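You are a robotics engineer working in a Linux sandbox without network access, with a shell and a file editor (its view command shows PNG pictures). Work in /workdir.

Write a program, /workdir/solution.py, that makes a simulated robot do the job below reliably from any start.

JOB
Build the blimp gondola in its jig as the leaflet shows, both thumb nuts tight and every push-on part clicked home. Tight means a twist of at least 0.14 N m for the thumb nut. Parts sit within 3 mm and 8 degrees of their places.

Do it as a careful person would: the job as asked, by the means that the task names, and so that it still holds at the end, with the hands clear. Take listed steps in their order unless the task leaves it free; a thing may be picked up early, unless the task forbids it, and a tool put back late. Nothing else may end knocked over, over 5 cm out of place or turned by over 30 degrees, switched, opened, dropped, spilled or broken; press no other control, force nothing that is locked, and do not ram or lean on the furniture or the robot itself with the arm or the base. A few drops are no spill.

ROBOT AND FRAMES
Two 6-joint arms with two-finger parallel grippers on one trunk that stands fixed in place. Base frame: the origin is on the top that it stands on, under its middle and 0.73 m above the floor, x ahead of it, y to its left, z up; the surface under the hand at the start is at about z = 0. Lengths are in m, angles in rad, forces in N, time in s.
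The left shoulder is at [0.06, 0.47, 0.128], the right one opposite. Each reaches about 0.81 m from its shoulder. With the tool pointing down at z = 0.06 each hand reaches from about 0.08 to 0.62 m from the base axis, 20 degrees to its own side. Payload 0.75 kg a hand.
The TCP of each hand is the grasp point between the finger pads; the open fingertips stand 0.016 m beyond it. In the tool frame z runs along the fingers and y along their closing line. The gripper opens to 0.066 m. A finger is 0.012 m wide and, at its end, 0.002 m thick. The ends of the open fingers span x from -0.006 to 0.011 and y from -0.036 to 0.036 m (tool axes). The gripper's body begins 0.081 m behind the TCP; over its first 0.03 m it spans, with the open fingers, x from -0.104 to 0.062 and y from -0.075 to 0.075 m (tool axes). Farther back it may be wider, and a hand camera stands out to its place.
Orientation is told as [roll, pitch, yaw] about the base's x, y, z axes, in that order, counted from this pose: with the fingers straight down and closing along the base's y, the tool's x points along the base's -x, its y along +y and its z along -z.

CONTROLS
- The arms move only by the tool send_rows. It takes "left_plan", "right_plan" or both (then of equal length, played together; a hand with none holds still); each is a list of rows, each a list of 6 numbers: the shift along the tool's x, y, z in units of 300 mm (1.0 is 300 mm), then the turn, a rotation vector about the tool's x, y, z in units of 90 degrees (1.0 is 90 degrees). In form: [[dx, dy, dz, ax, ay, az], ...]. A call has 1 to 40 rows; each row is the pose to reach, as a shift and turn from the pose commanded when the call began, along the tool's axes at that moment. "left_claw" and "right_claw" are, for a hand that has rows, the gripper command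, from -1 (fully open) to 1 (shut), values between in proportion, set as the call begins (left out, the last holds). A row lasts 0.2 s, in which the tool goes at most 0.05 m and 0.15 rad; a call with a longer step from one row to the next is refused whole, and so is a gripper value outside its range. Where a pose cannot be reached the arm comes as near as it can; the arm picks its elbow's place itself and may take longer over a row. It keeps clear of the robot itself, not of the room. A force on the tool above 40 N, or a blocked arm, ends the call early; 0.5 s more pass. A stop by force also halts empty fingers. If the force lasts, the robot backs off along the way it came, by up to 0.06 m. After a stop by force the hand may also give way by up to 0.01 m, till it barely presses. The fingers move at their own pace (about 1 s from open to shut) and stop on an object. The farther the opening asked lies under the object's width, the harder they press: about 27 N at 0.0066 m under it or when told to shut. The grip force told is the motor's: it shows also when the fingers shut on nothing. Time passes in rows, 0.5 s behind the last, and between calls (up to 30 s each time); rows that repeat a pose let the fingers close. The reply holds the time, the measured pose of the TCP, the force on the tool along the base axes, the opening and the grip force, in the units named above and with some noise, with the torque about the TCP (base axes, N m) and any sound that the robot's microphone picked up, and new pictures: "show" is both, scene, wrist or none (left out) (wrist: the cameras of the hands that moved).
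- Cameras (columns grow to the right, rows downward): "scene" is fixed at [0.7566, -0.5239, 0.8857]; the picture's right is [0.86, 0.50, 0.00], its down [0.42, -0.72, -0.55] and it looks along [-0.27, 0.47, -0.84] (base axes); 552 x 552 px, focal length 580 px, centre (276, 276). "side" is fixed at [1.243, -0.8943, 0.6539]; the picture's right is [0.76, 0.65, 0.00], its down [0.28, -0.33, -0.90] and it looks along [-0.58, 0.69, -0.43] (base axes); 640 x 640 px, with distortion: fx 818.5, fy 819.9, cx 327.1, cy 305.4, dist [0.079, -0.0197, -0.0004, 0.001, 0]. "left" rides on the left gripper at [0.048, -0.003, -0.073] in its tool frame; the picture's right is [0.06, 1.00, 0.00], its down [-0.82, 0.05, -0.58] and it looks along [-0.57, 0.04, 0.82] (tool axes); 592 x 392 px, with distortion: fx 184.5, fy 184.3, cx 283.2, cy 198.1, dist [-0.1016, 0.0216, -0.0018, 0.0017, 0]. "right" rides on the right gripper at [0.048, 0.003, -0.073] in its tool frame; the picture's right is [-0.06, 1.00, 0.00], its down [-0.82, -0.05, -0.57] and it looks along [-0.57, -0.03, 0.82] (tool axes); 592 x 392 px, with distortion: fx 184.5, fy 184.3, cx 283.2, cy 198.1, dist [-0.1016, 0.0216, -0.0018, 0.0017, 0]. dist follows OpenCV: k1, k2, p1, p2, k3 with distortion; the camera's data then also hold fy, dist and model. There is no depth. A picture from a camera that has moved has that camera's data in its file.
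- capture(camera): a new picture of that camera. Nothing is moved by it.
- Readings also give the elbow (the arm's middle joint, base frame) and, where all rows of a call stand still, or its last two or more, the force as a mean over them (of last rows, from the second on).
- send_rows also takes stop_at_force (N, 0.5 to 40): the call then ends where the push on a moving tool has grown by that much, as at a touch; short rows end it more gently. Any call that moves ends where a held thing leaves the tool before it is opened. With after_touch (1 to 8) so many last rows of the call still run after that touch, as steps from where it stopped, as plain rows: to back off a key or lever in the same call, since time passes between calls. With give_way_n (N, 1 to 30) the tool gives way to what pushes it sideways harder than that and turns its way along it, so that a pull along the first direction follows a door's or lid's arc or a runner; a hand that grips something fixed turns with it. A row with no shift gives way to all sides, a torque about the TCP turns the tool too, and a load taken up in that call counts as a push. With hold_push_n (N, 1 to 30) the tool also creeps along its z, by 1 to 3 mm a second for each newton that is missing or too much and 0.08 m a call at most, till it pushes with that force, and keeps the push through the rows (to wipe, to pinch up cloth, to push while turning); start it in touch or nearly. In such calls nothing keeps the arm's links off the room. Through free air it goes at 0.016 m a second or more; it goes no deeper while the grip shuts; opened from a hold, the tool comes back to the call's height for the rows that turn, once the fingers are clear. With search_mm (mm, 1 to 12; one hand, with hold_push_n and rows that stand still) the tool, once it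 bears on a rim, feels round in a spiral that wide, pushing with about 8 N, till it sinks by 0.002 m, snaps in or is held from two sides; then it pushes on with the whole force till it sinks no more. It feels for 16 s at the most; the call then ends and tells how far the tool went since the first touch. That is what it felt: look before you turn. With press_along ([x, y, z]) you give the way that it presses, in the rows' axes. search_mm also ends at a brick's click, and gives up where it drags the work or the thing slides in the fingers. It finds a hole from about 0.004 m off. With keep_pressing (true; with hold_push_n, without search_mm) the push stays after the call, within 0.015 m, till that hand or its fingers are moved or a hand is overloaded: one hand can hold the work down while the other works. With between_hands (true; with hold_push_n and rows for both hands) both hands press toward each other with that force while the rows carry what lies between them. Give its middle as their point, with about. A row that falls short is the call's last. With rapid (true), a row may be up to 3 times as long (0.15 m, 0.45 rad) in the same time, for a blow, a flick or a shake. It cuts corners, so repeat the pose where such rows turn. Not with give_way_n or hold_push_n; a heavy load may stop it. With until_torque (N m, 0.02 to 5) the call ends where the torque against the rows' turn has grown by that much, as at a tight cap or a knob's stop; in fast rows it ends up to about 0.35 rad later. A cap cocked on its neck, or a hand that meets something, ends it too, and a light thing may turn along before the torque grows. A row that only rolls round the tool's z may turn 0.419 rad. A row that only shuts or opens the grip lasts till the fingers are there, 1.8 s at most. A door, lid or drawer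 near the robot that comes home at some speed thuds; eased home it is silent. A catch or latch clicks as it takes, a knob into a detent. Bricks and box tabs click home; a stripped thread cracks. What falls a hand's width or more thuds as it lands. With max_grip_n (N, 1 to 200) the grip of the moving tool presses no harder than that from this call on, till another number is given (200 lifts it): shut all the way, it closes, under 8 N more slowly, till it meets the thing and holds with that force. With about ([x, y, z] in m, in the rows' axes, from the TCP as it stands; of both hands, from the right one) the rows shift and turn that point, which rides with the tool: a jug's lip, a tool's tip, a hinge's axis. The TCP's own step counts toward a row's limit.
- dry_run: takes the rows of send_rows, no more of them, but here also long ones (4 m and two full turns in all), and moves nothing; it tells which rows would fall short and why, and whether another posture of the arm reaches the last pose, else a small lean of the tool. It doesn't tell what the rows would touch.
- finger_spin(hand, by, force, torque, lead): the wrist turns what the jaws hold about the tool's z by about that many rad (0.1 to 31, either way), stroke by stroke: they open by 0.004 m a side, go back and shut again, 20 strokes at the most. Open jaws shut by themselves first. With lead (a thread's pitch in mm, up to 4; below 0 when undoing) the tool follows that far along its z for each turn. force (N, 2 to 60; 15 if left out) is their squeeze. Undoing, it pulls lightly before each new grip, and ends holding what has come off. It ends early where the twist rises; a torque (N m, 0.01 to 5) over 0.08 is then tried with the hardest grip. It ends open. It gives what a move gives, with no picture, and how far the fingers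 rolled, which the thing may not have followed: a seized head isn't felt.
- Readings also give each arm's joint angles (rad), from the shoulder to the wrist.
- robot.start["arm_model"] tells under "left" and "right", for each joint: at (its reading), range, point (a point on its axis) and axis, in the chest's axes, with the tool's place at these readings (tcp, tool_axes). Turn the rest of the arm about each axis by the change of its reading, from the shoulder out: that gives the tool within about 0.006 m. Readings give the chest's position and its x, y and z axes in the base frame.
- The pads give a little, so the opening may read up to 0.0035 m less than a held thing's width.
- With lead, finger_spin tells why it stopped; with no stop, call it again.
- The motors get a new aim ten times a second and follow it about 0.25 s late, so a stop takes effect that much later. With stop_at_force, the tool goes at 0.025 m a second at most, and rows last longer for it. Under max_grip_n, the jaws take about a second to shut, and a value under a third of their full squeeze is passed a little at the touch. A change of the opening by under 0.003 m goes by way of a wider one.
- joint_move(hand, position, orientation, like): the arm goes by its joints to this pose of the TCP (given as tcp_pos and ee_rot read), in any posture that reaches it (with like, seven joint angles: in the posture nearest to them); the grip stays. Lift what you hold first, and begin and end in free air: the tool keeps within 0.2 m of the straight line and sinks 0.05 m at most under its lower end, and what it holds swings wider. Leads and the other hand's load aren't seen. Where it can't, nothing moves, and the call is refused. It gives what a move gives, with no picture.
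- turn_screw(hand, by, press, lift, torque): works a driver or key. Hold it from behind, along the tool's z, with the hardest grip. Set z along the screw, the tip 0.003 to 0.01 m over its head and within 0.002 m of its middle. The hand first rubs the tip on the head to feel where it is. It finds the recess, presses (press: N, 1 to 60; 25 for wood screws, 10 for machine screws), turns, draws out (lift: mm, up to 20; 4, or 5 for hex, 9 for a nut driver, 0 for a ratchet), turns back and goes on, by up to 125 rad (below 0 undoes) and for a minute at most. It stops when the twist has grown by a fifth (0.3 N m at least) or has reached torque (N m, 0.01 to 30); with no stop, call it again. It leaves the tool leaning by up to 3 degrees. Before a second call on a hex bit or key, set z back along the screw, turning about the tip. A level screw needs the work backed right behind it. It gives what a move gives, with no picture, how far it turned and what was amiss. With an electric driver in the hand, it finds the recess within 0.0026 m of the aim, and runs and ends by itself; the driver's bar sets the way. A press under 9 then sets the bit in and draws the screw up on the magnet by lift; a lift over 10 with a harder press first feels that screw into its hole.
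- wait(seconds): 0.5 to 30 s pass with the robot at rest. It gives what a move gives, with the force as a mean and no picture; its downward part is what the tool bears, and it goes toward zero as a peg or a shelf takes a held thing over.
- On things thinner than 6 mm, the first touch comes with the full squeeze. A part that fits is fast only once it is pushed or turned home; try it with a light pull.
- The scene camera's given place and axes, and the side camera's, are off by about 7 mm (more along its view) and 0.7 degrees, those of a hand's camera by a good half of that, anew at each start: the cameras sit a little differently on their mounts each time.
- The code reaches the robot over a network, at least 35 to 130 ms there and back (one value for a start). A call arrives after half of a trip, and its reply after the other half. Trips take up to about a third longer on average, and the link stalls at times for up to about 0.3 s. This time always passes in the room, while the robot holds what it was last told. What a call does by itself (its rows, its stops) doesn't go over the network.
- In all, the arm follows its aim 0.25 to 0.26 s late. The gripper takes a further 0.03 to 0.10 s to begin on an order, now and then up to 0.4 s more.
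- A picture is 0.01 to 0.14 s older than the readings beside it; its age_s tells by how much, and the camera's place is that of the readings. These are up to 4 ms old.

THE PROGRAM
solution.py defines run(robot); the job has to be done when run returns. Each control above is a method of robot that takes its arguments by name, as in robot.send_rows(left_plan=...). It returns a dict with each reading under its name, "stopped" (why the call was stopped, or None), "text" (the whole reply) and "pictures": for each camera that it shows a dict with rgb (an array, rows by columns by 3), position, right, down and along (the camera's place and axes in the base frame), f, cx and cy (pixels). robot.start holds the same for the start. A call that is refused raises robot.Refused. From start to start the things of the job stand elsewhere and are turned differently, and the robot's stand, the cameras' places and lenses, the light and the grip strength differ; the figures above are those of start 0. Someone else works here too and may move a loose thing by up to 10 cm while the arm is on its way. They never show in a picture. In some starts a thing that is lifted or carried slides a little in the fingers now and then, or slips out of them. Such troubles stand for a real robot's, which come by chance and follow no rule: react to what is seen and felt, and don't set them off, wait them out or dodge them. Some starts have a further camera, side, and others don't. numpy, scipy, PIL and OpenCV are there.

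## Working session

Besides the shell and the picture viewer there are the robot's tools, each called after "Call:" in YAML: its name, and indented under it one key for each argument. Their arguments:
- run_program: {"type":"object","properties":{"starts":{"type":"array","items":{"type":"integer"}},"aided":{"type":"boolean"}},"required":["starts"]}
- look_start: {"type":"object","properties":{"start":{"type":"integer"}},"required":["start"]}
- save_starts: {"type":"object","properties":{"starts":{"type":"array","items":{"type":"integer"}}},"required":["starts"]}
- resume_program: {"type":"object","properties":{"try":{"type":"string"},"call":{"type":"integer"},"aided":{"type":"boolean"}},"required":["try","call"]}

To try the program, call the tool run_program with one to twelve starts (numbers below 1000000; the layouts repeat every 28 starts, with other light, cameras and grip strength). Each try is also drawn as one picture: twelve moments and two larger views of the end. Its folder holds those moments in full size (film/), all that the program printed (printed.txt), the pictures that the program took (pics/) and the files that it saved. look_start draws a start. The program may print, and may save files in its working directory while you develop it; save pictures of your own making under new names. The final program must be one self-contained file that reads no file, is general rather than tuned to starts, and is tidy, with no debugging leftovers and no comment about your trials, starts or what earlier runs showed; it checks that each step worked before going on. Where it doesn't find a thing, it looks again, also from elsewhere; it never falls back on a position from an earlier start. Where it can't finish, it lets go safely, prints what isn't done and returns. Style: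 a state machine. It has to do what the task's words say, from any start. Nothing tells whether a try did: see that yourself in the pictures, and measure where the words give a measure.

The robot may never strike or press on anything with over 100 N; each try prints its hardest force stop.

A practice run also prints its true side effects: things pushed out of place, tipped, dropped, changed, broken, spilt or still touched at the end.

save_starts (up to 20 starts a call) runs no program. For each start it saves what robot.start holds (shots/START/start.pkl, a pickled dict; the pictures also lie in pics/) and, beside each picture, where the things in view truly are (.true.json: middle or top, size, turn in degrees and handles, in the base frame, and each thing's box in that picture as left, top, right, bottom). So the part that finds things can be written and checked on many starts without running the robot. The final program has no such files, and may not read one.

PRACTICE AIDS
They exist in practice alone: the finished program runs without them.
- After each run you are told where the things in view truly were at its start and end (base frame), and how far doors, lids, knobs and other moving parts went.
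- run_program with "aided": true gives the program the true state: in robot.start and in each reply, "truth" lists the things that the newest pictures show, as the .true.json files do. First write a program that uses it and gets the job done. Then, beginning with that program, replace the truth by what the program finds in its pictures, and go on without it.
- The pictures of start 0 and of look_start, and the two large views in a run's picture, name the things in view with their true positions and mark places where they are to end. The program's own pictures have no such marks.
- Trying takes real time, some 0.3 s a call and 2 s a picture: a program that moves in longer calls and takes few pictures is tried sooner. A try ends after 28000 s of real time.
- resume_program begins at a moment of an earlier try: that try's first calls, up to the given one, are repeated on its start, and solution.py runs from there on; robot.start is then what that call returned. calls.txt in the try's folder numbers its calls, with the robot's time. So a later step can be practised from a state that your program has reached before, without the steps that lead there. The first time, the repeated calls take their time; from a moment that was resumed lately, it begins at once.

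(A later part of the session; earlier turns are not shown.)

```bash
cd /workdir; cat src/i_planning.py src/j_arm.py
```

```text
TIP_CORNERS = np.array([(-0.003, 0, 0.016), (0.008, 0, 0.016)])
LEANS = np.radians(np.arange(-35, 64, 3.5))
FULL_OPENING = 0.066
HOVER = 0.04
REGRASP_COST = 3.0

# Where the pads take a part, in mm and degrees; a hold that doesn't fit is good only for moving it on the table.
Hold = collections.namedtuple("Hold", "x y z heading width cost fits", defaults=(0.0, True))
HOLDS = {
    "hull": [Hold(x, 0, 10, 0, 56, abs(x + 3) / 15) for x in (-33, -18, -3, 12, 27)]
            + [Hold(18, 0, 38, a, 5, 2.5) for a in range(0, 180, 20)],
    "battery": [Hold(x, 0, 13, 0, 34, abs(x) / 10) for x in (-22, -12, 0, 12, 22)] + [Hold(0, 0, 8, 90, 62, 4, False)],
    "slug": [Hold(0, 0, 20, 0, 14)],
    "spacer": [Hold(0, 0, 6, 0, 14), Hold(0, 0, 9, 0, 14, 0.5), Hold(-2, 0, 9, 0, 14, 2, False)],
    "boom": [Hold(0, s * y, 3, 90, 12, y / 40, y > 40) for s in SIDES for y in (5, 20, 48, 70)]
            + [Hold(0, s * 100, 14, a, 8, 2 + abs(a) / 15, False) for s in SIDES for a in (-30, -15, 0, 15, 30)],
    "board": [Hold(x, 0, 2, 0, 50, abs(x) / 10) for x in (-15, 0, 15)] + [Hold(0, 0, 4, 90, 32, 2)],
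    "nut": [Hold(0, 0, 3, 0, 22), Hold(0, 0, 5, 0, 22, 0.2), Hold(-3, 0, 6, 0, 22, 2, False)],
    "fin": [Hold(-3, 0, 6, 0, 6), Hold(-6, 0, 16, 0, 6, 1), Hold(-10, 0, 26, 0, 6, 2.5), Hold(-15, 0, 35, 0, 6, 5)],
    "camera": [Hold(0, 0, 10, 0, 24), Hold(2, 0, 16, 0, 24, 0.5), Hold(6, 0, 16, 0, 24, 1.2), Hold(6, 0, 19, 0, 24, 2.5),
               Hold(3, 0, 15, 90, 26, 2), Hold(3, 0, 18, 90, 26, 3)],
    "gyro": [Hold(0, 0, 10, 0, 26), Hold(0, 0, 10, 90, 16, 0.5)],
    "green pod": [Hold(0, 0, 4, 0, 24), Hold(0, 0, 17, 0, 18, 1)],
    "duct": [Hold(0, 0, 10, 0, 58), Hold(0, 0, 16, 0, 58, 0.7)],
    "black propeller": [Hold(0, 0, 9, a, 14, abs(a - 90) / 90) for a in range(0, 180, 15)],
}
HOLDS.update({"radio": HOLDS["gyro"], "red pod": HOLDS["green pod"], "orange propeller": HOLDS["black propeller"]})
Move = collections.namedtuple("Move", "hand grasp source target final")


def holds_across(shape):
    """Holds a little below half height, wherever two sides of a toppled part lie opposite each other."""
    holds, uncut = [], [(Shape(*[Solid(solid.corners / MM, solid.colour) for solid in shape.solids]), np.eye(4))]
    for share, heading in [(share, 0) for share in np.linspace(-0.36, 0.36, 5)] + [(0, 90)]:
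        point, across = shape.high * [2 * share, 0, 0.45], rot_z(np.radians(heading))[:, 1]
        depths, normals, _, _ = map(np.concatenate, zip(*[cast(uncut, point + side * across, -side * across[None]) for side in SIDES]))
        if (np.abs(normals @ across) > 0.93).all():
            x, y, z = (point + across * (depths[0] - depths[1]) / 2) / MM
            holds.append(Hold(x, y, max(z - 4.5, 2), heading, (2 - depths.sum()) / MM, 2.5 * abs(share) + heading / 45))
    return holds


HOLDS.update({kind: holds_across(SHAPES[kind]) for kind in TOPPLED})


class Grasp:
    """A pose of the tool in a part's axes, leaning about the closing line, with its lowest tip at the hold's height."""

    def __init__(self, hold, flipped, lean):
        rotation = aimed(np.zeros(3), np.radians(hold.heading) + flipped * np.pi, lean)[:3, :3]
        position = np.array([hold.x, hold.y, hold.z]) * MM
        position -= np.r_[(rotation @ PAD)[:2], (TIP_CORNERS @ rotation[2]).min()]
        self.tool, self.hold, self.lean, self.width = frame(rotation, position), hold, lean, hold.width * MM
        self.opening, self.release = min(self.width + 0.013, FULL_OPENING), self.width + 0.008
        self.cost = hold.cost + (lean / 0.55) ** 2 + 0.5 * (lean < 0)


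def grasps_of(kind):
    """All grasps in which a part stays clear of the gripper's body, and the fingers close on nothing but the hold."""
    def clear(grasp):
        x, y, z = apply(inverse(grasp.tool), SHAPES[kind].points).T / MM
        back, front, inner, outer = (np.interp(-z, -FINGER_OUTLINE[:, 0], column) for column in FINGER_OUTLINE.T[1:])
        beside = np.abs(y) - grasp.hold.width / 2
        pinched = (z < 16) & (x > back) & (x < front) & (beside > inner + 2) & (beside < outer + 7)
        return not pinched.any() and ((z > np.where(np.abs(x) < 27, -55, -67)) | (x > 68)).all()

    flips = (0, 1) if period(kind) > np.pi else (0,)
    leans = LEANS if len(HOLDS[kind]) * len(equivalents(period(kind))) < 10 else LEANS[::2]
    return list(filter(clear, (Grasp(hold, flipped, lean) for hold in HOLDS[kind] for flipped in flips for lean in leans)))


def equivalents(spacing):
    """The turns about the vertical that leave a part as good as it was."""
    return np.array([flat(0, 0, yaw) for yaw in np.arange(0, 2 * np.pi - 0.01, spacing or np.pi / 12)])


def tool_costs(world, space, hand, tools, opening):
    """How awkward each of many tool poses is; infinite where the arm can't hold it or come down to it."""
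    poses = tools.reshape(-1, 4, 4)
    joints, higher = world.joints_for(hand, poses), world.joints_for(hand, frame(None, UP * HOVER) @ poses)
    costs = np.full(len(joints), np.inf)
    rows = np.flatnonzero(within_limits(joints) & within_limits(higher) & (np.abs(joints - higher).max(1) < 0.6))
    for some in np.array_split(rows, 1 + len(rows) // 1000) if len(rows) else ():
        q = joints[some]
        room = space.room_for(world.link_balls(hand, q), poses[some], *hand_points(opening))
        strain = (np.maximum(0.8 - q[:, 2], 0) / 0.3) ** 2 + (np.maximum(0.6 - q[:, 4], 0) / 0.3) ** 2
        costs[some] = np.array([np.inf, 9.0, 2.5, 0.6, 0.0])[room] + strain + 0.3 * q[:, 3] ** 2 + 0.02 * q[:, 5] ** 2
    return costs.reshape(tools.shape[:-2])


class Options:
    """What each hand and grasp costs on a part at each of some poses, turned as suits that grasp best."""

    def __init__(self, world, space, kind, grasps, poses, final=False):
        def cost(hand, grasp):
            openings = ((grasp.release, 0), (grasp.width, 5)) if final else ((grasp.opening, 0),)
            return np.min([tool_costs(world, space, hand, self.turned @ grasp.tool, opening) + toll for opening, toll in openings], 0)

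        self.turned = np.asarray(poses)[:, None] @ equivalents(period(kind))
        costs = np.array([cost(hand, grasp) for hand in HANDS for grasp in grasps])
        self.costs, self.turns = costs.min(-1).T, costs.argmin(-1).T

    def pose(self, place, choice):
        return self.turned[place, self.turns[place, choice]]


def resting_places(space, thing, mat):
    """Poses on the free mat at which a part can be put down, in random order, and a cost for the tight ones."""
    free = cv2.distanceTransform(np.uint8((space.layers[0] == 0) & mat), cv2.DIST_L2, 3) * MM
    outline = thing.shape.points[::1 + len(thing.shape.points) // 150]
    spots = np.array(list(itertools.product(np.arange(0.24, 0.65, 0.02), np.arange(-0.4, 0.45, 0.02), [0])))
    places = []
    for yaw in np.arange(0, max(period(thing.kind), 1e-3), np.pi / 12):
        cells = map_cells(spots[:, None] + outline @ rot_z(yaw).T)
        gaps = free[cells[..., 1], cells[..., 0]].min(1)
        places += [(x, y, yaw, max(0.025 - gap, 0) * 100) for (x, y, _), gap in zip(spots, gaps) if gap > 0.01]
    return RANDOM.permutation(places)


def righted_places(space, thing, mat):
    """Poses on the free mat in which a toppled part is tipped back by about a quarter turn."""
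    tilt = tilt_of(upright(thing.kind)[1])
    back = tipped(thing.kind, rot_y(-tilt if tilt < 2 else -np.pi / 2))
    roomiest = sorted(resting_places(space, thing, mat), key=lambda place: place[3])[:300]
    return [flat(x, y, RANDOM.uniform(-np.pi, np.pi)) @ back for x, y, _, _ in roomiest]


def plan_move(world, now, later, thing, goals, mat, shunned):
    """The cost of bringing a part to one of its goals, by way of the table if need be, and the first move of that plan.

    The part is fetched in the space of now and fitted in the space of later; where they differ, it must rest in between.
    """
    grasps = grasps_of(thing.kind)
    choices = list(itertools.product(HANDS, grasps))
    shunned = [move for move in shunned if any(np.linalg.norm((end - thing.pose)[:3, 3]) < 0.015 for end in (move.source, move.target))]
    own = np.array([grasp.cost + 3 * sum(hand == move.hand and np.abs(grasp.tool - move.grasp.tool).max() < 0.15 for move in shunned)
                    for hand, grasp in choices])
    first, last = Options(world, now, thing.kind, grasps, [thing.pose]), Options(world, later, thing.kind, grasps, goals, True)
    fetching, fitting = first.costs[0] + own, np.where([grasp.hold.fits for _, grasp in choices], last.costs.min(0), np.inf)

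    def plan(cost, end, place=None):
        k = (fetching + (fitting if end is last else end.costs[place])).argmin()
        target = end.pose(last.costs[:, k].argmin() if end is last else place, k)
        return cost, Move(*choices[k], first.pose(0, k), target, end is last and thing.kind not in TOPPLED)

    best = plan((fetching + fitting).min() if now is later else np.inf, last)
    if best[0] < REGRASP_COST + 1.5 or thing.kind == "fin" or np.isinf(fetching.min() + fitting.min()):
        return best
    places, count = resting_places(now, thing, mat), 200000 // len(grasps) // len(equivalents(period(thing.kind)))
    for batch in np.array_split(places, 1 + len(places) // count) if len(places) else ():
        poses, toll = [flat(x, y, yaw) for x, y, yaw, _ in batch], REGRASP_COST + batch[:, 3]
        between = Options(world, now, thing.kind, grasps, poses)
        resting = between if now is later else Options(world, later, thing.kind, grasps, poses)
        there, onward = (between.costs + fetching).min(1) + toll, (resting.costs + fitting + own).min(1)
        via = (between.costs + own + (onward + toll)[:, None]).min(0)
        totals = there + np.minimum(onward, (between.costs + via).min(1))
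        best = min(best, plan(totals.min(), between, totals.argmin()), key=lambda option: option[0])
        if np.isfinite(best[0]):
            break
    return best


def plan_strokes(world, space, nut):
    """The hand, the grasp and the turns about the stud with which a nut is best screwed down."""
    yaws, plans = np.radians(np.arange(360, -360, -12)), []
    turned = nut @ np.array([flat(0, 0, yaw) for yaw in yaws])
    for hand, grasp in itertools.product(HANDS, grasps_of("nut")):
        costs = tool_costs(world, space, hand, turned @ grasp.tool, grasp.opening)
        for count in (19, 15, 13, 11, 9, 7, 5, 3):
            worst = np.lib.stride_tricks.sliding_window_view(costs, count).max(1)
            plans.append((worst.min() + grasp.cost + 22 / count, hand, grasp, yaws[worst.argmin():][:count]))
    return min(plans, key=lambda plan: plan[0])


def plan_lookout(world, space, spot, turn):
    """The nearer hand, and joint angles at which its camera looks at a spot on the table from one side; None if none."""
    hand = min(HANDS, key=lambda side: np.linalg.norm(spot - SHOULDERS[side][:2]))
    heading = np.arctan2(*(spot - SHOULDERS[hand][:2])[::-1]) + turn
    tools = np.array([aimed(np.r_[spot - back * rot_z(heading)[:2, 0], height], heading, lean) for height in (0.11, 0.15)
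                      for back, lean in ((0.05, 0.0), (0.04, -0.2), (0.08, 0.3), (0.12, 0.5), (0.17, 0.6))])
    costs = tool_costs(world, space, hand, tools, FULL_OPENING) + 0.1 * np.arange(len(tools))
    return hand, world.joints_for(hand, tools[costs.argmin()]) if costs.min() < 2.5 else None
PARKED = np.array([0.0, -0.45, 1.65, 0.0, 1.6, 0.0])
STIFFNESS = np.array([250.0, 245.0, 310.0, 110.0, 110.0, 110.0])
SAG = np.radians([[0, 0, 0], [2.6, 2.2, 0.9], [0, 1.25, 0.5], [0, 0, 0], [0, 0, 0.8], [0, 0, 0]])
DEAD_BAND = np.radians([0.12, 0.13, 0.1, 0.12, 0.14, 0.13])


def command_for(hand, joints, way=0.0):
    """What soft joints must be told to end at these angles, each coming in the given way (-1 to 1)."""
    elbow, wrist, tool = links(hand, joints)
    sag = SAG @ np.diff([SHOULDERS[hand], elbow, wrist, tool[:3, 3]], axis=0) @ [np.cos(joints[0]), np.sin(joints[0]), 0]
    return joints - sag + way * (DEAD_BAND + 0.52 * np.abs(sag))


def jacobian(hand, joints):
    tool = forward(hand, joints)
    return np.transpose([twist_between(tool, forward(hand, joints + step)) for step in np.eye(6) * 1e-5]) / 1e-5


class Setback(Exception):
    """Something didn't go as it should, and the step has to be taken up anew."""


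class Arm:
    """Moves one arm, and keeps track of the joint angles that it was last told."""

    def __init__(self, robot, world, hand):
        self.robot, self.world, self.hand = robot, world, hand
        self.command, self.anchored, self.trim = command_for(hand, self.joints()), False, np.zeros(3)
        self.heard = ""

    def joints(self):
        return solve(self.hand, tool_in(self.world.reading, self.hand))

    def tool(self):
        return self.world.tool(self.hand)

    def width(self):
        return self.world.reading[self.hand + "_grip_width"]

    def holds(self, width):
        return -0.005 < self.width() - width < 0.003 and self.world.reading[self.hand + "_grasp_force"] > 5

    def load(self):
        return next((thing for thing in self.world.things if thing.hand == self.hand), None)

    def call(self, control, **arguments):
        reply = getattr(self.robot, control)(**arguments)
        self.world.note(reply)
        self.heard += "".join(line for line in reply["text"].splitlines() if line.startswith("heard"))
        return reply

    def anchor(self):
        """Rows are relative, so after a stop or a push the command is pinned down by an absolute move."""
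        self.command = command_for(self.hand, self.joints())
        pose = forward(self.hand, self.command)
        self.call("joint_move", hand=self.hand, position=pose[:3, 3].tolist(),
                  orientation=Rotation.from_matrix(pose[:3, :3] @ TOOL_DOWN).as_euler("xyz").tolist(),
                  like=list(self.world.reading[self.hand + "_joint angles"]))
        self.anchored = True

    def play(self, path, opening=None, **options):
        """Commands these joint angles row by row."""
        if opening is not None:
            options[self.hand + "_claw"] = float(np.clip(1 - 2 * opening / FULL_OPENING, -1, 1))
        while True:
            start, before, rows = inverse(forward(self.hand, self.command)), self.joints(), []
            for joints in path[:40]:
                twist = twist_between(np.eye(4), start @ forward(self.hand, joints))
                if np.linalg.norm(twist[:3]) > 2.6:
                    break
                rows.append(np.r_[twist[3:] / 0.3, twist[:3] / (np.pi / 2)].tolist())
            self.command, path, was = path[len(rows) - 1], path[len(rows):], self.command
            shown = {} if not path else {"show": "none"}
            reply = self.call("send_rows", **{self.hand + "_plan": rows, **options, **shown})
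            if reply["stopped"] or "hold_push_n" in options:
                self.command, self.anchored = was + self.joints() - before, False
            if reply["stopped"] and "hold_push_n" not in options and "until_torque" not in options:
                raise Setback(f"the {self.hand} arm was stopped: {reply['stopped']}")
            if reply["stopped"] or not path:
                return reply

    def riding(self, opening):
        """Points on the hand and on what it holds, with the room that each needs."""
        points, grades = hand_points(opening)
        thing = self.load()
        if thing is not None:
            more = apply(thing.pose, thing.shape.points[::1 + len(thing.shape.points) // 200])
            points, grades = np.vstack([points, more]), np.r_[grades, np.ones(len(more), int)]
        return points, grades

    def travel(self, space, goal, opening=None, **options):
        """Goes to joint angles by the lowest arch that clears everything."""
        if not self.anchored:
            self.anchor()
        start, (points, grades) = self.joints(), self.riding(opening or self.width())

        def lifted(joints, height):
            while apply(self.world.tool_at(self.hand, joints), points)[:, 2].min() < height and joints[2] > JOINT_LOW[2]:
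                backing = joints[1] > -0.6 and joints[1] * abs(np.sin(joints[0])) > -0.25
                joints = joints - 0.02 * np.eye(6)[1 if backing else 2]
            return joints

        best = -1
        for height in (0.09, 0.11, 0.13, 0.16, 0.2, 0.25, 0.3, 0.36):
            ends = lifted(start, height), lifted(goal, height)
            lower = np.array(rows_between(self.hand, *ends, 0.008, 0.04)) + [0, 0.025, 0, 0, 0, 0]
            tools = np.array([self.world.tool_at(self.hand, joints) for joints in lower])
            room = space.room_for(self.world.link_balls(self.hand, lower), tools, points, grades).min()
            room *= tools[:, 2, 3].min() > height - 0.04
            if room > best or best == 0:
                best, (first, second) = room, ends
            if best == ROOMY:
                break
        trace("arch", height, best)
        self.trim = np.zeros(3)
        corners = [self.command, command_for(self.hand, first, np.sign(first - start)), command_for(self.hand, second),
                   command_for(self.hand, goal, np.sign(goal - second))]
        path = [joints for a, b, step in zip(corners, corners[1:], (0.03, 0.045, 0.025))
                for joints in rows_between(self.hand, a, b, step) + [b]]
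        return self.play(path + path[-1:], opening, **options)

    def follow(self, commands, **options):
        path, last = [], self.command
        for joints in commands:
            path, last = path + rows_between(self.hand, last, joints, swing=0.3 if "rapid" in options else 0.135), joints
        return self.play(path, **options)

    def sweep(self, poses, **options):
        """Leads the tool through these poses, one for each row."""
        if not self.anchored:
            self.anchor()
        start, way = self.joints(), self.world.joints_for(self.hand, np.array([self.tool()] + poses))
        recent = way[1:] - way[np.maximum(np.arange(len(poses)) - 3, 0)]
        slopes = jacobian(self.hand, start)
        trim = np.linalg.solve(slopes.T @ slopes + 0.05 ** 2 * np.eye(6), slopes[3:].T @ self.trim)
        commands = [command_for(self.hand, start + joints - way[0], np.clip(change / 0.001, -1, 1)) + trim
                    for joints, change in zip(way[1:], recent)]
        return self.follow(commands + commands[-1:], **options)

    def glide(self, pose, step=0.008, free=True, **options):
        """Goes straight to a pose of the tool; in free air it learns by how much it misses."""
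        if not self.anchored:
            self.anchor()
        here = self.tool()
        twist = twist_between(here, pose)
        count = int(max(np.linalg.norm(twist[3:]) / step, np.linalg.norm(twist[:3]) / 0.05)) + 1
        reply = self.sweep([nudged(here, twist * (k + 1) / count) for k in range(count)], **options)
        if free:
            self.trim += 0.35 * np.clip(pose[:3, 3] - self.tool()[:3, 3], -0.003, 0.003)
        return reply

    def miss(self, pose):
        """How far the tool is from a pose, sideways and in height."""
        offset = pose[:3, 3] - self.tool()[:3, 3]
        return np.hypot(*offset[:2]), abs(offset[2])

    def set_fingers(self, opening, **options):
        return self.play([self.command] * 6, opening, **options)

    def open_from(self, width, opening):
        """Lets go of a part; fingers that meet something come back from it, so as not to hold on by their backs."""
        self.set_fingers(opening)
        if self.width() < min(opening, FULL_OPENING) - 0.0015:
            trace("FINGERS BLOCKED", self.width(), opening)
            self.set_fingers((self.width() + width) / 2)

    def press(self, force, hold=3, **options):
        """Bends the soft joints just so that the tool pushes straight down without tipping."""
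        joints = self.joints()
        bend = jacobian(self.hand, joints)[5] * -force / STIFFNESS
        pushing = command_for(self.hand, joints, np.sign(bend) * 0.4) + bend
        return self.follow(list(np.linspace(self.command, pushing, int(force / 2.5) + 2)[1:]) + [pushing] * hold, **options)

    def relax(self, **options):
        """Takes all push off the tool."""
        if not self.anchored:
            self.anchor()
        resting = command_for(self.hand, self.joints(), [0, 0.5, 0, 0, 0, 0])
        return self.follow(list(np.linspace(self.command, resting, 4)[1:]) + [resting], **options)

    def search(self, force):
        """Feels for the hole whose rim the part bears on, and tells whether the part is now in it."""
        down = -forward(self.hand, self.command)[2, :3]
        return bool(self.play([self.command] * 8, hold_push_n=force, press_along=down.tolist(), search_mm=4)["stopped"])
```

```bash
cd /workdir/dev; cat xtumble.py; cat lk.py; cat de.py; cat lg.sh; cat harness.py
```

```text
def SETUP(job):
    job.survey();W=job.world;rng=np.random.default_rng(START)
    ALL=['camera','gyro','green pod','black propeller','nut','camera','radio','red pod','orange propeller','slug','camera','gyro','spacer','radio','nut']
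    for kind in (ALL*3)[KS[START]:KS[START]+5]:
        ts=job.loose(kind)
        if not ts or W.reading['time_s']>1000: continue
        t=ts[0];sp=job.space(t)
        pl=sorted(resting_places(sp,t,job.mat),key=lambda p:p[3])[:400]
        free=cv2.distanceTransform(np.uint8((sp.layers[0]==0)&job.mat),cv2.DIST_L2,3)
        pl=sorted(pl,key=lambda p:-min(free[tuple(map_cells(np.array(p[:3]))[::-1])],70))[:25]
        c,m=plan_move(W,sp,sp,t,[flat(*p[:3]) for p in pl],job.mat,[])
        if not np.isfinite(c): note('no plan',kind);continue
        job.thing,job.move,t.pose=t,m._replace(final=False),m.source;job.setbacks=0;job.shunned=[]
        try:
            job.approach();job.grip();a=job.arm
            a.travel(job.space(),W.joints_for(a.hand,job.over_target(rng.uniform(35,55))))
            T=a.tool()
            for k in range(60):
                v=unit(rng.normal(size=3)*[1,1,0]);P=frame(turn(v*rng.uniform(.8,1.4))@T[:3,:3],T[:3,3]);q=W.joints_for(a.hand,P)
                if within_limits(q) and np.abs(q-a.joints()).max()<1.7 and job.space().room_for(W.link_balls(a.hand,q[None]),P[None],*hand_points(.05))[0]==ROOMY:
                    a.follow([command_for(a.hand,q)]);break
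            a.set_fingers(m.grasp.opening);a.set_fingers(0.0);note('=== TEST DROP',kind)
        except (Setback,job.robot.Refused) as e: note('failed',kind,e)
        state=job.recover
        while state is not None and job.setbacks<8:
            harness.dump((job,state.__name__),'ck/%04d.pkl'%harness.N[0])
            if state.__name__=='choose' and not any(x.kind in TOPPLED for x in W.things): break
            note('>',state.__name__);state=job.advance(state)
        note('=== TEST END',kind,'setbacks',job.setbacks,[x.kind for x in W.things if x.kind in TOPPLED],missing(W,job.kit()))
        if job.arm.load(): job.arm.set_fingers(.066)
        for x in [x for x in W.things if x.kind in TOPPLED or x.hand]: W.forget(x)
        gone=missing(W,job.kit());kit=list((collections.Counter(job.kit())-collections.Counter(gone)).elements());KIT[:]=kit
    job.thing=None
    return job.finish
KS={3:0,4:5,7:10,21:13,9:2}
KIT=[];_kit=Job.kit;Job.kit=lambda self: KIT or _kit(self)
from sv import *
import core,harness,glob,sys,json
harness.G.update(vars(core))
def looks(run): return sorted(glob.glob(glob.glob(f'/workdir/runs/{run}*')[0]+'/looks/*.pkl')) if not run[-1].isdigit() or True else None
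def R(n,s): return f'/workdir/runs/{n:03d}_start{s}'
def look(n,s,call,obs=True):
    W,src,pic=harness.load(glob.glob(R(n,s)+f'/looks/{call:04d}_*')[0]);v=View(pic);sc=W.observe(src,v) if obs else None
    return W,src,v,sc
def crop(W,src,v,at,w=50,k=4,raw=False):
    cam=W.camera(src,v);p=v.project(cam,np.asarray(at)[None])[0];b=W.bodies(src)
    return draw(v,cam,b,[] if raw else range(len(W.things)),k,(*p,w))
def th(W,kind,i=0): return [t for t in W.things if t.kind==kind][i]
def mid(W,t): return apply(W.where(t),t.shape.centre)
def ck(n,s,call=None):
    fs=sorted(glob.glob(R(n,s)+'/ck/*.pkl'));return harness.load(fs[-1] if call is None else R(n,s)+f'/ck/{call:04d}.pkl')[0]
def why(W,space,kind,pose,spacing,top=6):
    out=[]
    for h in HANDS:
        for g in grasps_of(kind):
            for e in equivalents(spacing):
                T=pose@e@g.tool;q=W.joints_for(h,T);q2=W.joints_for(h,raised(T,HOVER))
                if within_limits(q) and within_limits(q2):
                    P,G=hand_points(g.opening);X=apply(T,P);c=np.clip(map_cells(X),0,np.array(MAP_SIZE[::-1])-1)
                    m=(X[:,2]-HEADROOM[G])/MM-space.layers[G+1,c[:,1],c[:,0]];i=m.argmin()
                    out.append((m[i],h,g.hold[:4],round(np.degrees(g.lean)),round(np.degrees(yaw_of(e))),P[i]*1e3 if i<len(P) else 'arm',X[i]*1e3,q))
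    print(len(out),'reachable',sum(o[0]>0 for o in out),'free')
    for o in sorted(out,key=lambda o:-o[0])[:top]: print(round(o[0],1),*o[1:])
from dd import *
import time
D=pickle.load(open('v/drops.pkl','rb'));par=int(sys.argv[1]);T=[]
ids=[i for i,d in enumerate(D) if d['kind'] not in ('duct','battery') and d['files']]
if len(sys.argv)>2: ids=[int(a) for a in sys.argv[2:]]
for i in ids[par::2] if par<2 else ids:
    d=D[i];V=views(d);W=V[-1][0];shots=[Shot(src,pic,w.reading) for w,src,v,pic in V];t0=time.time()
    kit=[upright(t.kind)[0] for t in W.things]+[d['kind']];n=len(W.things);log={}
    old=core.assign
    def spy(world,kit,offers,scores,least):
        for o,s in zip(offers,scores):
            if s is not None and s>log.get(o.kind,(-9,))[0]: log[o.kind]=(s,o.pose)
        old(world,kit,offers,scores,least)
    core.assign=spy;take_stock(W,shots,kit,least=.5,fallen={d['kind']});core.assign=old
    got=W.things[n:]
    print(i,d['s'],d['kind'],'->',[t.kind for t in got],{k[len(d['kind']):].split(' ')[-1] or 'up':round(float(s),2) for k,(s,p) in sorted(log.items(),key=lambda x:-x[1][0])},round(time.time()-t0),flush=True)
    at=mid(W,got[0]) if got else d['at']
    ims=[crop(W.at(s.reading),s.source,View(s.picture),at,w=30,k=3) for s in shots]
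    ims+=[np.zeros_like(ims[0])]*(3-len(ims));im=np.hstack(ims);cv2.putText(im,f"{i} {got[0].kind if got else '-'}",(3,14),0,.5,(255,255,255));pickle.dump(im,open(f'v/de{i}.pkl','wb'))
#!/bin/bash
# lg.sh run  : terse log
awk '!/send_rows|look |joint_move|capture/ || /heard|STOP|leant|search/' /workdir/runs/$1*/log.txt | grep -v "] > " | sed 's/; the commanded pose is now the measured one//g' | cut -c1-${2:-170}
"""dev only: logs calls and looks"""
import pickle,time,copyreg,sys,os,io,resource,traceback,numpy as np,cv2
np.set_printoptions(precision=2,suppress=True,linewidth=200)
G={};N=[0];T=[0.]
def note(*a):
    with open('log.txt','a') as f: print(f'[{N[0]} {T[0]:.0f}s]',*a,file=f)
class P(pickle.Pickler):
    def persistent_id(s,o):
        if type(o).__name__=='Shape': return ('shape',next(k for k,v in G['SHAPES'].items() if v is o))
        if type(o).__name__=='Rob': return ('robot',)
        if isinstance(o,type) and G.get(o.__name__) is o and o.__name__!='Rotation': return ('cls',o.__name__)
        if isinstance(o,np.ndarray) and o.ndim==3 and o.dtype==np.uint8 and o.shape[2]==3: return ('png',cv2.imencode('.png',o)[1].tobytes())
        if isinstance(o,np.ndarray) and o.size>5e5:
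            import zlib;return ('z',zlib.compress(o.tobytes(),1),str(o.dtype),o.shape)
class U(pickle.Unpickler):
    robot=None
    def persistent_load(s,p):
        if p[0]=='shape': return G['SHAPES'][p[1]]
        if p[0]=='robot': return s.robot
        if p[0]=='cls': return G[p[1]]
        if p[0]=='z':
            import zlib;return np.frombuffer(zlib.decompress(p[1]),p[2]).reshape(p[3]).copy()
        return cv2.imdecode(np.frombuffer(p[1],np.uint8),1)
def dump(o,fn):
    os.makedirs(os.path.dirname(fn) or '.',exist_ok=True)
    with open(fn,'wb') as f: P(f).dump(o)
def load(fn,robot=None):
    u=U(open(fn,'rb'));u.robot=robot;return u.load()
STD=('time_s','chest','left_','right_','left j','right j')
class Rob:
    def __init__(s,r): s.r=r;s.start=r.start;s.Refused=r.Refused
    def __getattr__(s,k):
        f=getattr(s.r,k)
        def g(**a):
            r=f(**a);N[0]+=1;T[0]=r.get('time_s',T[0])
            h=a.get('hand') or ('left' if 'left_plan' in a else 'right' if 'right_plan' in a else None)
            ex=[l for l in r['text'].split('\n') if l.strip() and not l.startswith(STD) and 'picture' not in l[:30]]
            o={x:(len(v) if x.endswith('plan') else round(v,3) if isinstance(v,float) else v) for x,v in a.items() if x not in('position','orientation','like','press_along','hand')}
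            note('   ',k,' '.join(f'{x}={v}' for x,v in o.items()),*([np.array(r[h+'_tcp_pos'])*1e3,'F',r.get(h+'_mean force',r[h+'_wrist_force']),'w',round(r[h+'_grip_width']*1e3,1),r[h+'_grasp_force']] if h else []),*(['STOP',r['stopped']] if r.get('stopped') else []),*ex)
            return r
        return g
def wrap(g,main=None):
    G.update(g);W=g['World'];ob=W.observe
    def observe(s,source,view,suspects=()):
        if s.things and s.things[0].shape is not g['SHAPES'][s.things[0].kind]: return ob(s,source,view,suspects)
        rd=s.reading;s.reading={k:v for k,v in rd.items() if k!='pictures'}
        pic=dict(rgb=view.rgb.astype(np.uint8),f=view.focal[0],fy=view.focal[1],cx=view.middle[0]+.5,cy=view.middle[1]+.5,dist=view.dist,right=view.told[:3,0],down=view.told[:3,1],along=view.told[:3,2],position=view.told[:3,3])
        dump((s,source,pic),f'looks/{N[0]:04d}_{source}.pkl');s.reading=rd
        c0=s.camera(source,view);sc=ob(s,source,view,suspects);c=s.camera(source,view);j=g['twist_between'](c0,c)
        near=sorted(sc,key=lambda t:np.linalg.norm(s.where(t)[:3,3]-c[:3,3]))
        note('  look',source,'jump %.2fdeg %.1fmm'%(np.degrees(np.linalg.norm(j[:3])),np.linalg.norm(j[3:])*1e3),' '.join(f'{t.kind[:7]}:{sc[t].score:.2f}' for t in near[:9]))
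        return sc
    W.observe=observe;run=main or g['run']
    def wrapped(robot):
        try: run(Rob(robot))
        except Exception: note(traceback.format_exc());print(traceback.format_exc()[-1500:])
        print('calls',N[0],'t',T[0],'cpu',round(time.process_time()),'MB',round(resource.getrusage(0).ru_maxrss/1e3))
    return wrapped
```

```bash
cd /workdir/dev; ./lg.sh 039_start3 200 | grep -v "arch\|grip miss" | head -150; ls ../runs/039_start3/looks | tr '\n' ' '
```

```text
[18 61s] offers
[18 61s] offers
[18 61s] orient hull [0.88 0.57] 0 [0.01 0.03 0.24]
[18 61s] orient boom [0.72 0.11] 0 [-0.02 -0.09  0.27]
[18 61s] orient board [0.52 0.46] 0 [ 0.01 -0.    0.41]
[18 61s] orient fin in stand [0.95 0.59] 0 [ 0.03  0.48 -0.03]
[18 61s] orient battery [0.79] 0 [-0.3  -0.06  0.19]
[18 61s] orient camera [0.73 0.46 0.54 0.46] 0 [ 0.16  0.25 -0.51]
[18 61s] orient gyro [1.06 0.28] 0 [-0.22 -0.23  0.  ]
[18 61s] orient radio [0.94 0.34] 0 [ 0.39 -0.19 -0.04]
[18 61s] orient black propeller [0.85] 0 [-0.1   0.18  0.11]
[18 61s] orient orange propeller [0.84] 0 [ 0.56 -0.29  0.24]
[18 61s] missing []
[25 106s] in hand change [ 0.04  0.5   0.12 -0.02  0.03  0.49]
[29 116s] === TEST DROP camera
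[34 131s] offers camera on its right 0.93, camera on its right 0.93, camera on its right 0.92, camera on its left 0.76, camera 0.70, camera 0.70,
[34 131s] orient camera on its right [0.95 0.35 0.66 0.36] 0 [ 0.02 -0.01 -0.02]
[34 131s] === plan hull camera on its right 2.0 left (np.float64(0.0), np.float64(0.0), np.float64(6.210000000000001), 0) -35 [279.93 418.71] [329.99 426.44] False
[40 159s] in hand change [-0.1  -1.16  0.06  0.42 -0.14  0.68]
[41 166s] hover [-1.6   0.24 22.84]
[44 170s] on mat [-0.24 -0.57  0.62]
[50 189s] offers camera 0.91, camera 0.91, camera 0.91, camera on its left 0.63, camera on its right 0.62, camera upside down 0.60,
[50 189s] orient camera [0.93 0.42 0.73 0.41] 0 [-0.01 -0.04 -0.02]
[50 189s] === TEST END camera setbacks 1 [] []
[57 214s] in hand change [ 0.01  1.4   0.12 -0.17  0.16  0.28]
[61 226s] === TEST DROP gyro
[66 240s] offers gyro on its side 1.02, gyro on its side 1.02, gyro 0.75, gyro 0.70, gyro on its right 0.66, gyro upside down 0.59,
[66 240s] orient gyro on its side [1.04 0.71 1.08 0.61] 2 [-0.08 -0.07  0.02]
[66 240s] === plan hull gyro on its side 5.0 left (np.float64(0.0), np.float64(0.0), np.float64(2.6100000000000003), 0) 0 [496.42 331.46] [280. 440.] False
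[74 273s] in hand change [-0.01  1.62  0.07 -0.1  -0.12 -0.  ]
[75 277s] hover [ 0.75  0.37 24.55]
[78 281s] on mat [-0.69 -0.17 -0.11]
[83 294s] offers gyro on its side 1.01, gyro on its side 1.01, gyro on its side 0.95, gyro 0.71, gyro 0.70, gyro on its right 0.62,
[83 294s] orient gyro on its side [1.03 0.58 0.95 0.58] 0 [-0.02 -0.03 -0.02]
[83 294s] === plan hull gyro on its side 5.1 left (np.float64(0.0), np.float64(0.0), np.float64(2.6100000000000003), 0) 0 [278.7  439.81] [260. 420.] False
[89 325s] in hand change [ 0.06  1.93 -0.17 -0.31 -0.07  0.58]
[90 331s] hover [ 2.41 -1.55 23.3 ]
[93 335s] on mat [ 1.17 -1.63 -0.71]
[99 354s] offers gyro on its side 1.00, gyro on its side 0.99, gyro on its side 0.99, gyro 0.68, gyro 0.66, gyro 0.61,
[99 354s] orient gyro on its side [1.02 0.53 0.89 0.45] 0 [-0.01 -0.01 -0.01]
[99 354s] === plan hull gyro on its side 5.1 left (np.float64(0.0), np.float64(0.0), np.float64(2.6100000000000003), 0) 0 [261.49 417.8 ] [420. 440.] False
[106 393s] in hand change [-0.03 -2.14  0.08  0.65  0.11  0.6 ]
[108 400s] hover [ 0.48  0.8  22.77]
[111 404s] on mat [ 1.33  0.2  -0.07]
[116 417s] offers gyro on its side 1.03, gyro on its side 1.03, gyro on its side 1.03, gyro 0.66, gyro on its right 0.60, gyro 0.59,
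[116 417s] orient gyro on its side [1.05 0.62 0.94 0.52] 0 [ 0.   -0.03 -0.  ]
[116 417s] === plan hull gyro on its side 2.8 left (np.float64(0.0), np.float64(0.0), np.float64(2.6100000000000003), 0) -35 [420.99 440.35] [234.42 445.59] False
[122 445s] in hand change [ 0.15 -0.06  0.06  0.07  0.29  0.38]
[123 450s] hover [-1.23  0.16 22.53]
[126 454s] on mat [-1.8   0.56  0.17]
[132 473s] offers gyro upside down 1.17, gyro upside down 1.17, gyro upside down 1.17, gyro 1.02, gyro 1.02, gyro 1.02,
[132 473s] orient gyro upside down [1.19 0.27] 0 [ 0.01 -0.03 -0.02]
[132 473s] === plan hull gyro upside down 2.4 left (np.float64(2.844000000000002), np.float64(0.0), np.float64(5.3100000000000005), 0) -35 [238.48 440.85] [269.14 339.04] False
[138 496s] in hand change [ 0.18  2.21 -0.17 -0.04 -0.17  0.36]
[139 503s] hover [-1.83 -0.49 22.78]
[142 507s] on mat [ 1.29  0.17 -0.08]
[147 525s] offers gyro on its side 0.86, gyro on its side 0.86, gyro on its side 0.86, gyro 0.65, gyro 0.64, gyro on its right 0.61,
[147 525s] orient gyro on its side [0.88 0.6  0.96 0.54] 2 [-0.01 -0.04 -0.04]
[147 525s] === plan hull gyro on its side 5.6 left (np.float64(0.0), np.float64(0.0), np.float64(2.6100000000000003), 0) 18 [281.93 339.84] [420. 440.] False
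[154 560s] in hand change [-0.07  1.24  0.03 -0.46  0.07 -0.44]
[155 567s] hover [ 0.4   1.52 25.15]
[158 572s] on mat [ 1.27  0.8  -0.54]
[163 585s] offers gyro on its side 0.99, gyro on its side 0.99, gyro on its side 0.99, gyro 0.66, gyro 0.65, gyro on its right 0.62,
[163 585s] orient gyro on its side [1.01 0.59 0.89 0.52] 0 [-0.04 -0.04  0.01]
[163 585s] === plan hull gyro on its side 2.7 left (np.float64(0.0), np.float64(0.0), np.float64(2.6100000000000003), 0) -35 [420.13 442.12] [272.2  318.73] False
[169 616s] in hand change [ 0.24 -0.09 -0.07  0.17  0.29  0.39]
[172 629s] hover [-0.68  1.02 19.85]
[175 633s] on mat [1.71 0.62 0.39]
[179 645s] offers gyro upside down 1.07, gyro upside down 1.07, gyro 0.92, gyro 0.92, gyro on its right 0.80, gyro on its right 0.74,
[179 645s] orient gyro upside down [1.09 0.1 ] 0 [-0.02 -0.01  0.06]
[179 645s] === plan hull gyro upside down 2.4 left (np.float64(2.844000000000002), np.float64(0.0), np.float64(5.3100000000000005), 0) -35 [281.34 320.59] [229.25 338.19] False
[185 666s] in hand change [ 0.01  2.63 -0.11 -0.18 -0.02  0.26]
[187 674s] hover [ 2.4  -0.03 23.35]
[190 678s] on mat [2.37 0.19 0.2 ]
[192 682s] === TEST END gyro setbacks 8 [] ['gyro']
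[199 698s] in hand change [ 0.04  1.31  0.03  0.11  0.05 -0.29]
[203 709s] === TEST DROP green pod
[208 725s] offers green pod on its side 0.43,
[212 736s] offers green pod on its side 0.45, green pod on its side 0.37,
[221 786s] offers green pod on its side 0.37, green pod on its side 0.36, green pod on its side 0.22, green pod 0.18,
[232 828s] offers green pod on its side 0.43, green pod on its side 0.40,
[245 878s] === TEST END green pod setbacks 3 [] ['green pod']
[253 897s] in hand change [-0.12 -0.28  0.01 -0.38  0.01  0.07]
[257 910s] === TEST DROP black propeller
[262 925s] offers black propeller on its side 0.58, black propeller on its side 0.58, black propeller 0.37,
[262 925s] orient black propeller on its side [0.6  0.25] 0 [0.02 0.03 0.  ]
[262 925s] === plan hull black propeller on its side 7.4 left (np.float64(0.0), np.float64(0.0), 2, 90) 7 [569.89 312.37] [240. 440.] False
[271 952s] in hand change [-0.25 -0.67 -0.12  0.38 -0.07 -0.55]
[273 960s] hover [-0.27 -0.09 21.98]
[276 964s] on mat [0.8  0.01 0.57]
[281 979s] offers black propeller on its side 0.69, black propeller on its side 0.69, black propeller on its side 0.69, black propeller 0.45, black propeller 0.44, black propeller 0.43,
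[281 979s] orient black propeller on its side [0.71 0.23] 0 [-0.02  0.    0.01]
[281 979s] === plan hull black propeller on its side 2.2 left (np.float64(3.960000000000001), np.float64(0.0), 2, 0) -32 [240.7  439.94] [234.61 415.49] False
[287 997s] in hand change [-0.07 -1.05 -0.05  0.31 -0.01 -0.21]
[288 1004s] hover [-0.58 -0.13 24.23]
[291 1008s] on mat [-0.33  0.29  0.27]
[296 1023s] offers black propeller 0.90, black propeller 0.90, black propeller 0.90, black propeller on its side 0.44, black propeller on its side 0.42, black propeller on its side 0.41,
[296 1023s] orient black propeller [0.92] 0 [-0.01  0.01  0.02]
[296 1023s] === TEST END black propeller setbacks 2 [] []
0005_scene.pkl 0006_left.pkl 0007_left.pkl 0008_left.pkl 0009_left.pkl 0010_left.pkl 0011_left.pkl 0013_right.pkl 0014_right.pkl 0015_right.pkl 0016_right.pkl 0017_right.pkl 0018_right.pkl 0020_left.pkl 0021_left.pkl 0025_left.pkl 0032_left.pkl 0033_left.pkl 0034_left.pkl 0035_left.pkl 0036_left.pkl 0040_left.pkl 0041_left.pkl 0048_left.pkl 0049_left.pkl 0050_left.pkl 0051_left.pkl 0052_left.pkl 0057_left.pkl 0064_left.pkl 0065_left.pkl 0066_left.pkl 0067_left.pkl 0068_left.pkl 0074_left.pkl 0075_left.pkl 0081_left.pkl 0082_left.pkl 0083_left.pkl 0084_left.pkl 0085_left.pkl 0089_left.pkl 0090_left.pkl 0097_left.pkl 0098_left.pkl 0099_left.pkl 0100_left.pkl 0101_left.pkl 0106_left.pkl 0108_left.pkl 0114_left.pkl 0115_left.pkl 0116_left.pkl 0117_left.pkl 0118_left.pkl 0122_left.pkl 0123_left.pkl 0130_left.pkl 0131_left.pkl 0132_left.pkl 0133_left.pkl 0134_left.pkl 0138_left.pkl 0139_left.pkl 0145_left.pkl 0146_left.pkl 0147_left.pkl 0149_left.pkl 0150_left.pkl 0154_left.pkl 0155_left.pkl 0161_left.pkl 0162_left.pkl 0163_left.pkl 0164_left.pkl 0165_left.pkl 0169_left.pkl 0172_left.pkl 0178_left.pkl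 0179_left.pkl 0180_left.pkl 0181_left.pkl 0185_left.pkl 0187_left.pkl 0194_left.pkl 0195_left.pkl 0199_left.pkl 0206_left.pkl 0207_left.pkl 0208_left.pkl 0209_left.pkl 0210_left.pkl 0213_right.pkl 0214_right.pkl 0216_left.pkl 0218_left.pkl 0219_left.pkl 0220_left.pkl 0221_left.pkl 0223_right.pkl 0224_right.pkl 0225_right.pkl 0227_left.pkl 0228_left.pkl 0229_left.pkl 0230_left.pkl 0231_left.pkl 0232_left.pkl 0233_left.pkl 0234_left.pkl 0235_left.pkl 0237_right.pkl 0238_right.pkl 0239_right.pkl 0240_right.pkl 0241_right.pkl 0242_right.pkl 0243_right.pkl 0244_right.pkl 0245_right.pkl 0247_left.pkl 0248_left.pkl 0253_left.pkl 0260_left.pkl 0261_left.pkl 0262_left.pkl 0264_left.pkl 0265_left.pkl 0271_left.pkl 0273_left.pkl 0279_left.pkl 0280_left.pkl 0281_left.pkl 0282_left.pkl 0283_left.pkl 0287_left.pkl 0288_left.pkl 0294_left.pkl 0295_left.pkl 0296_left.pkl 
```

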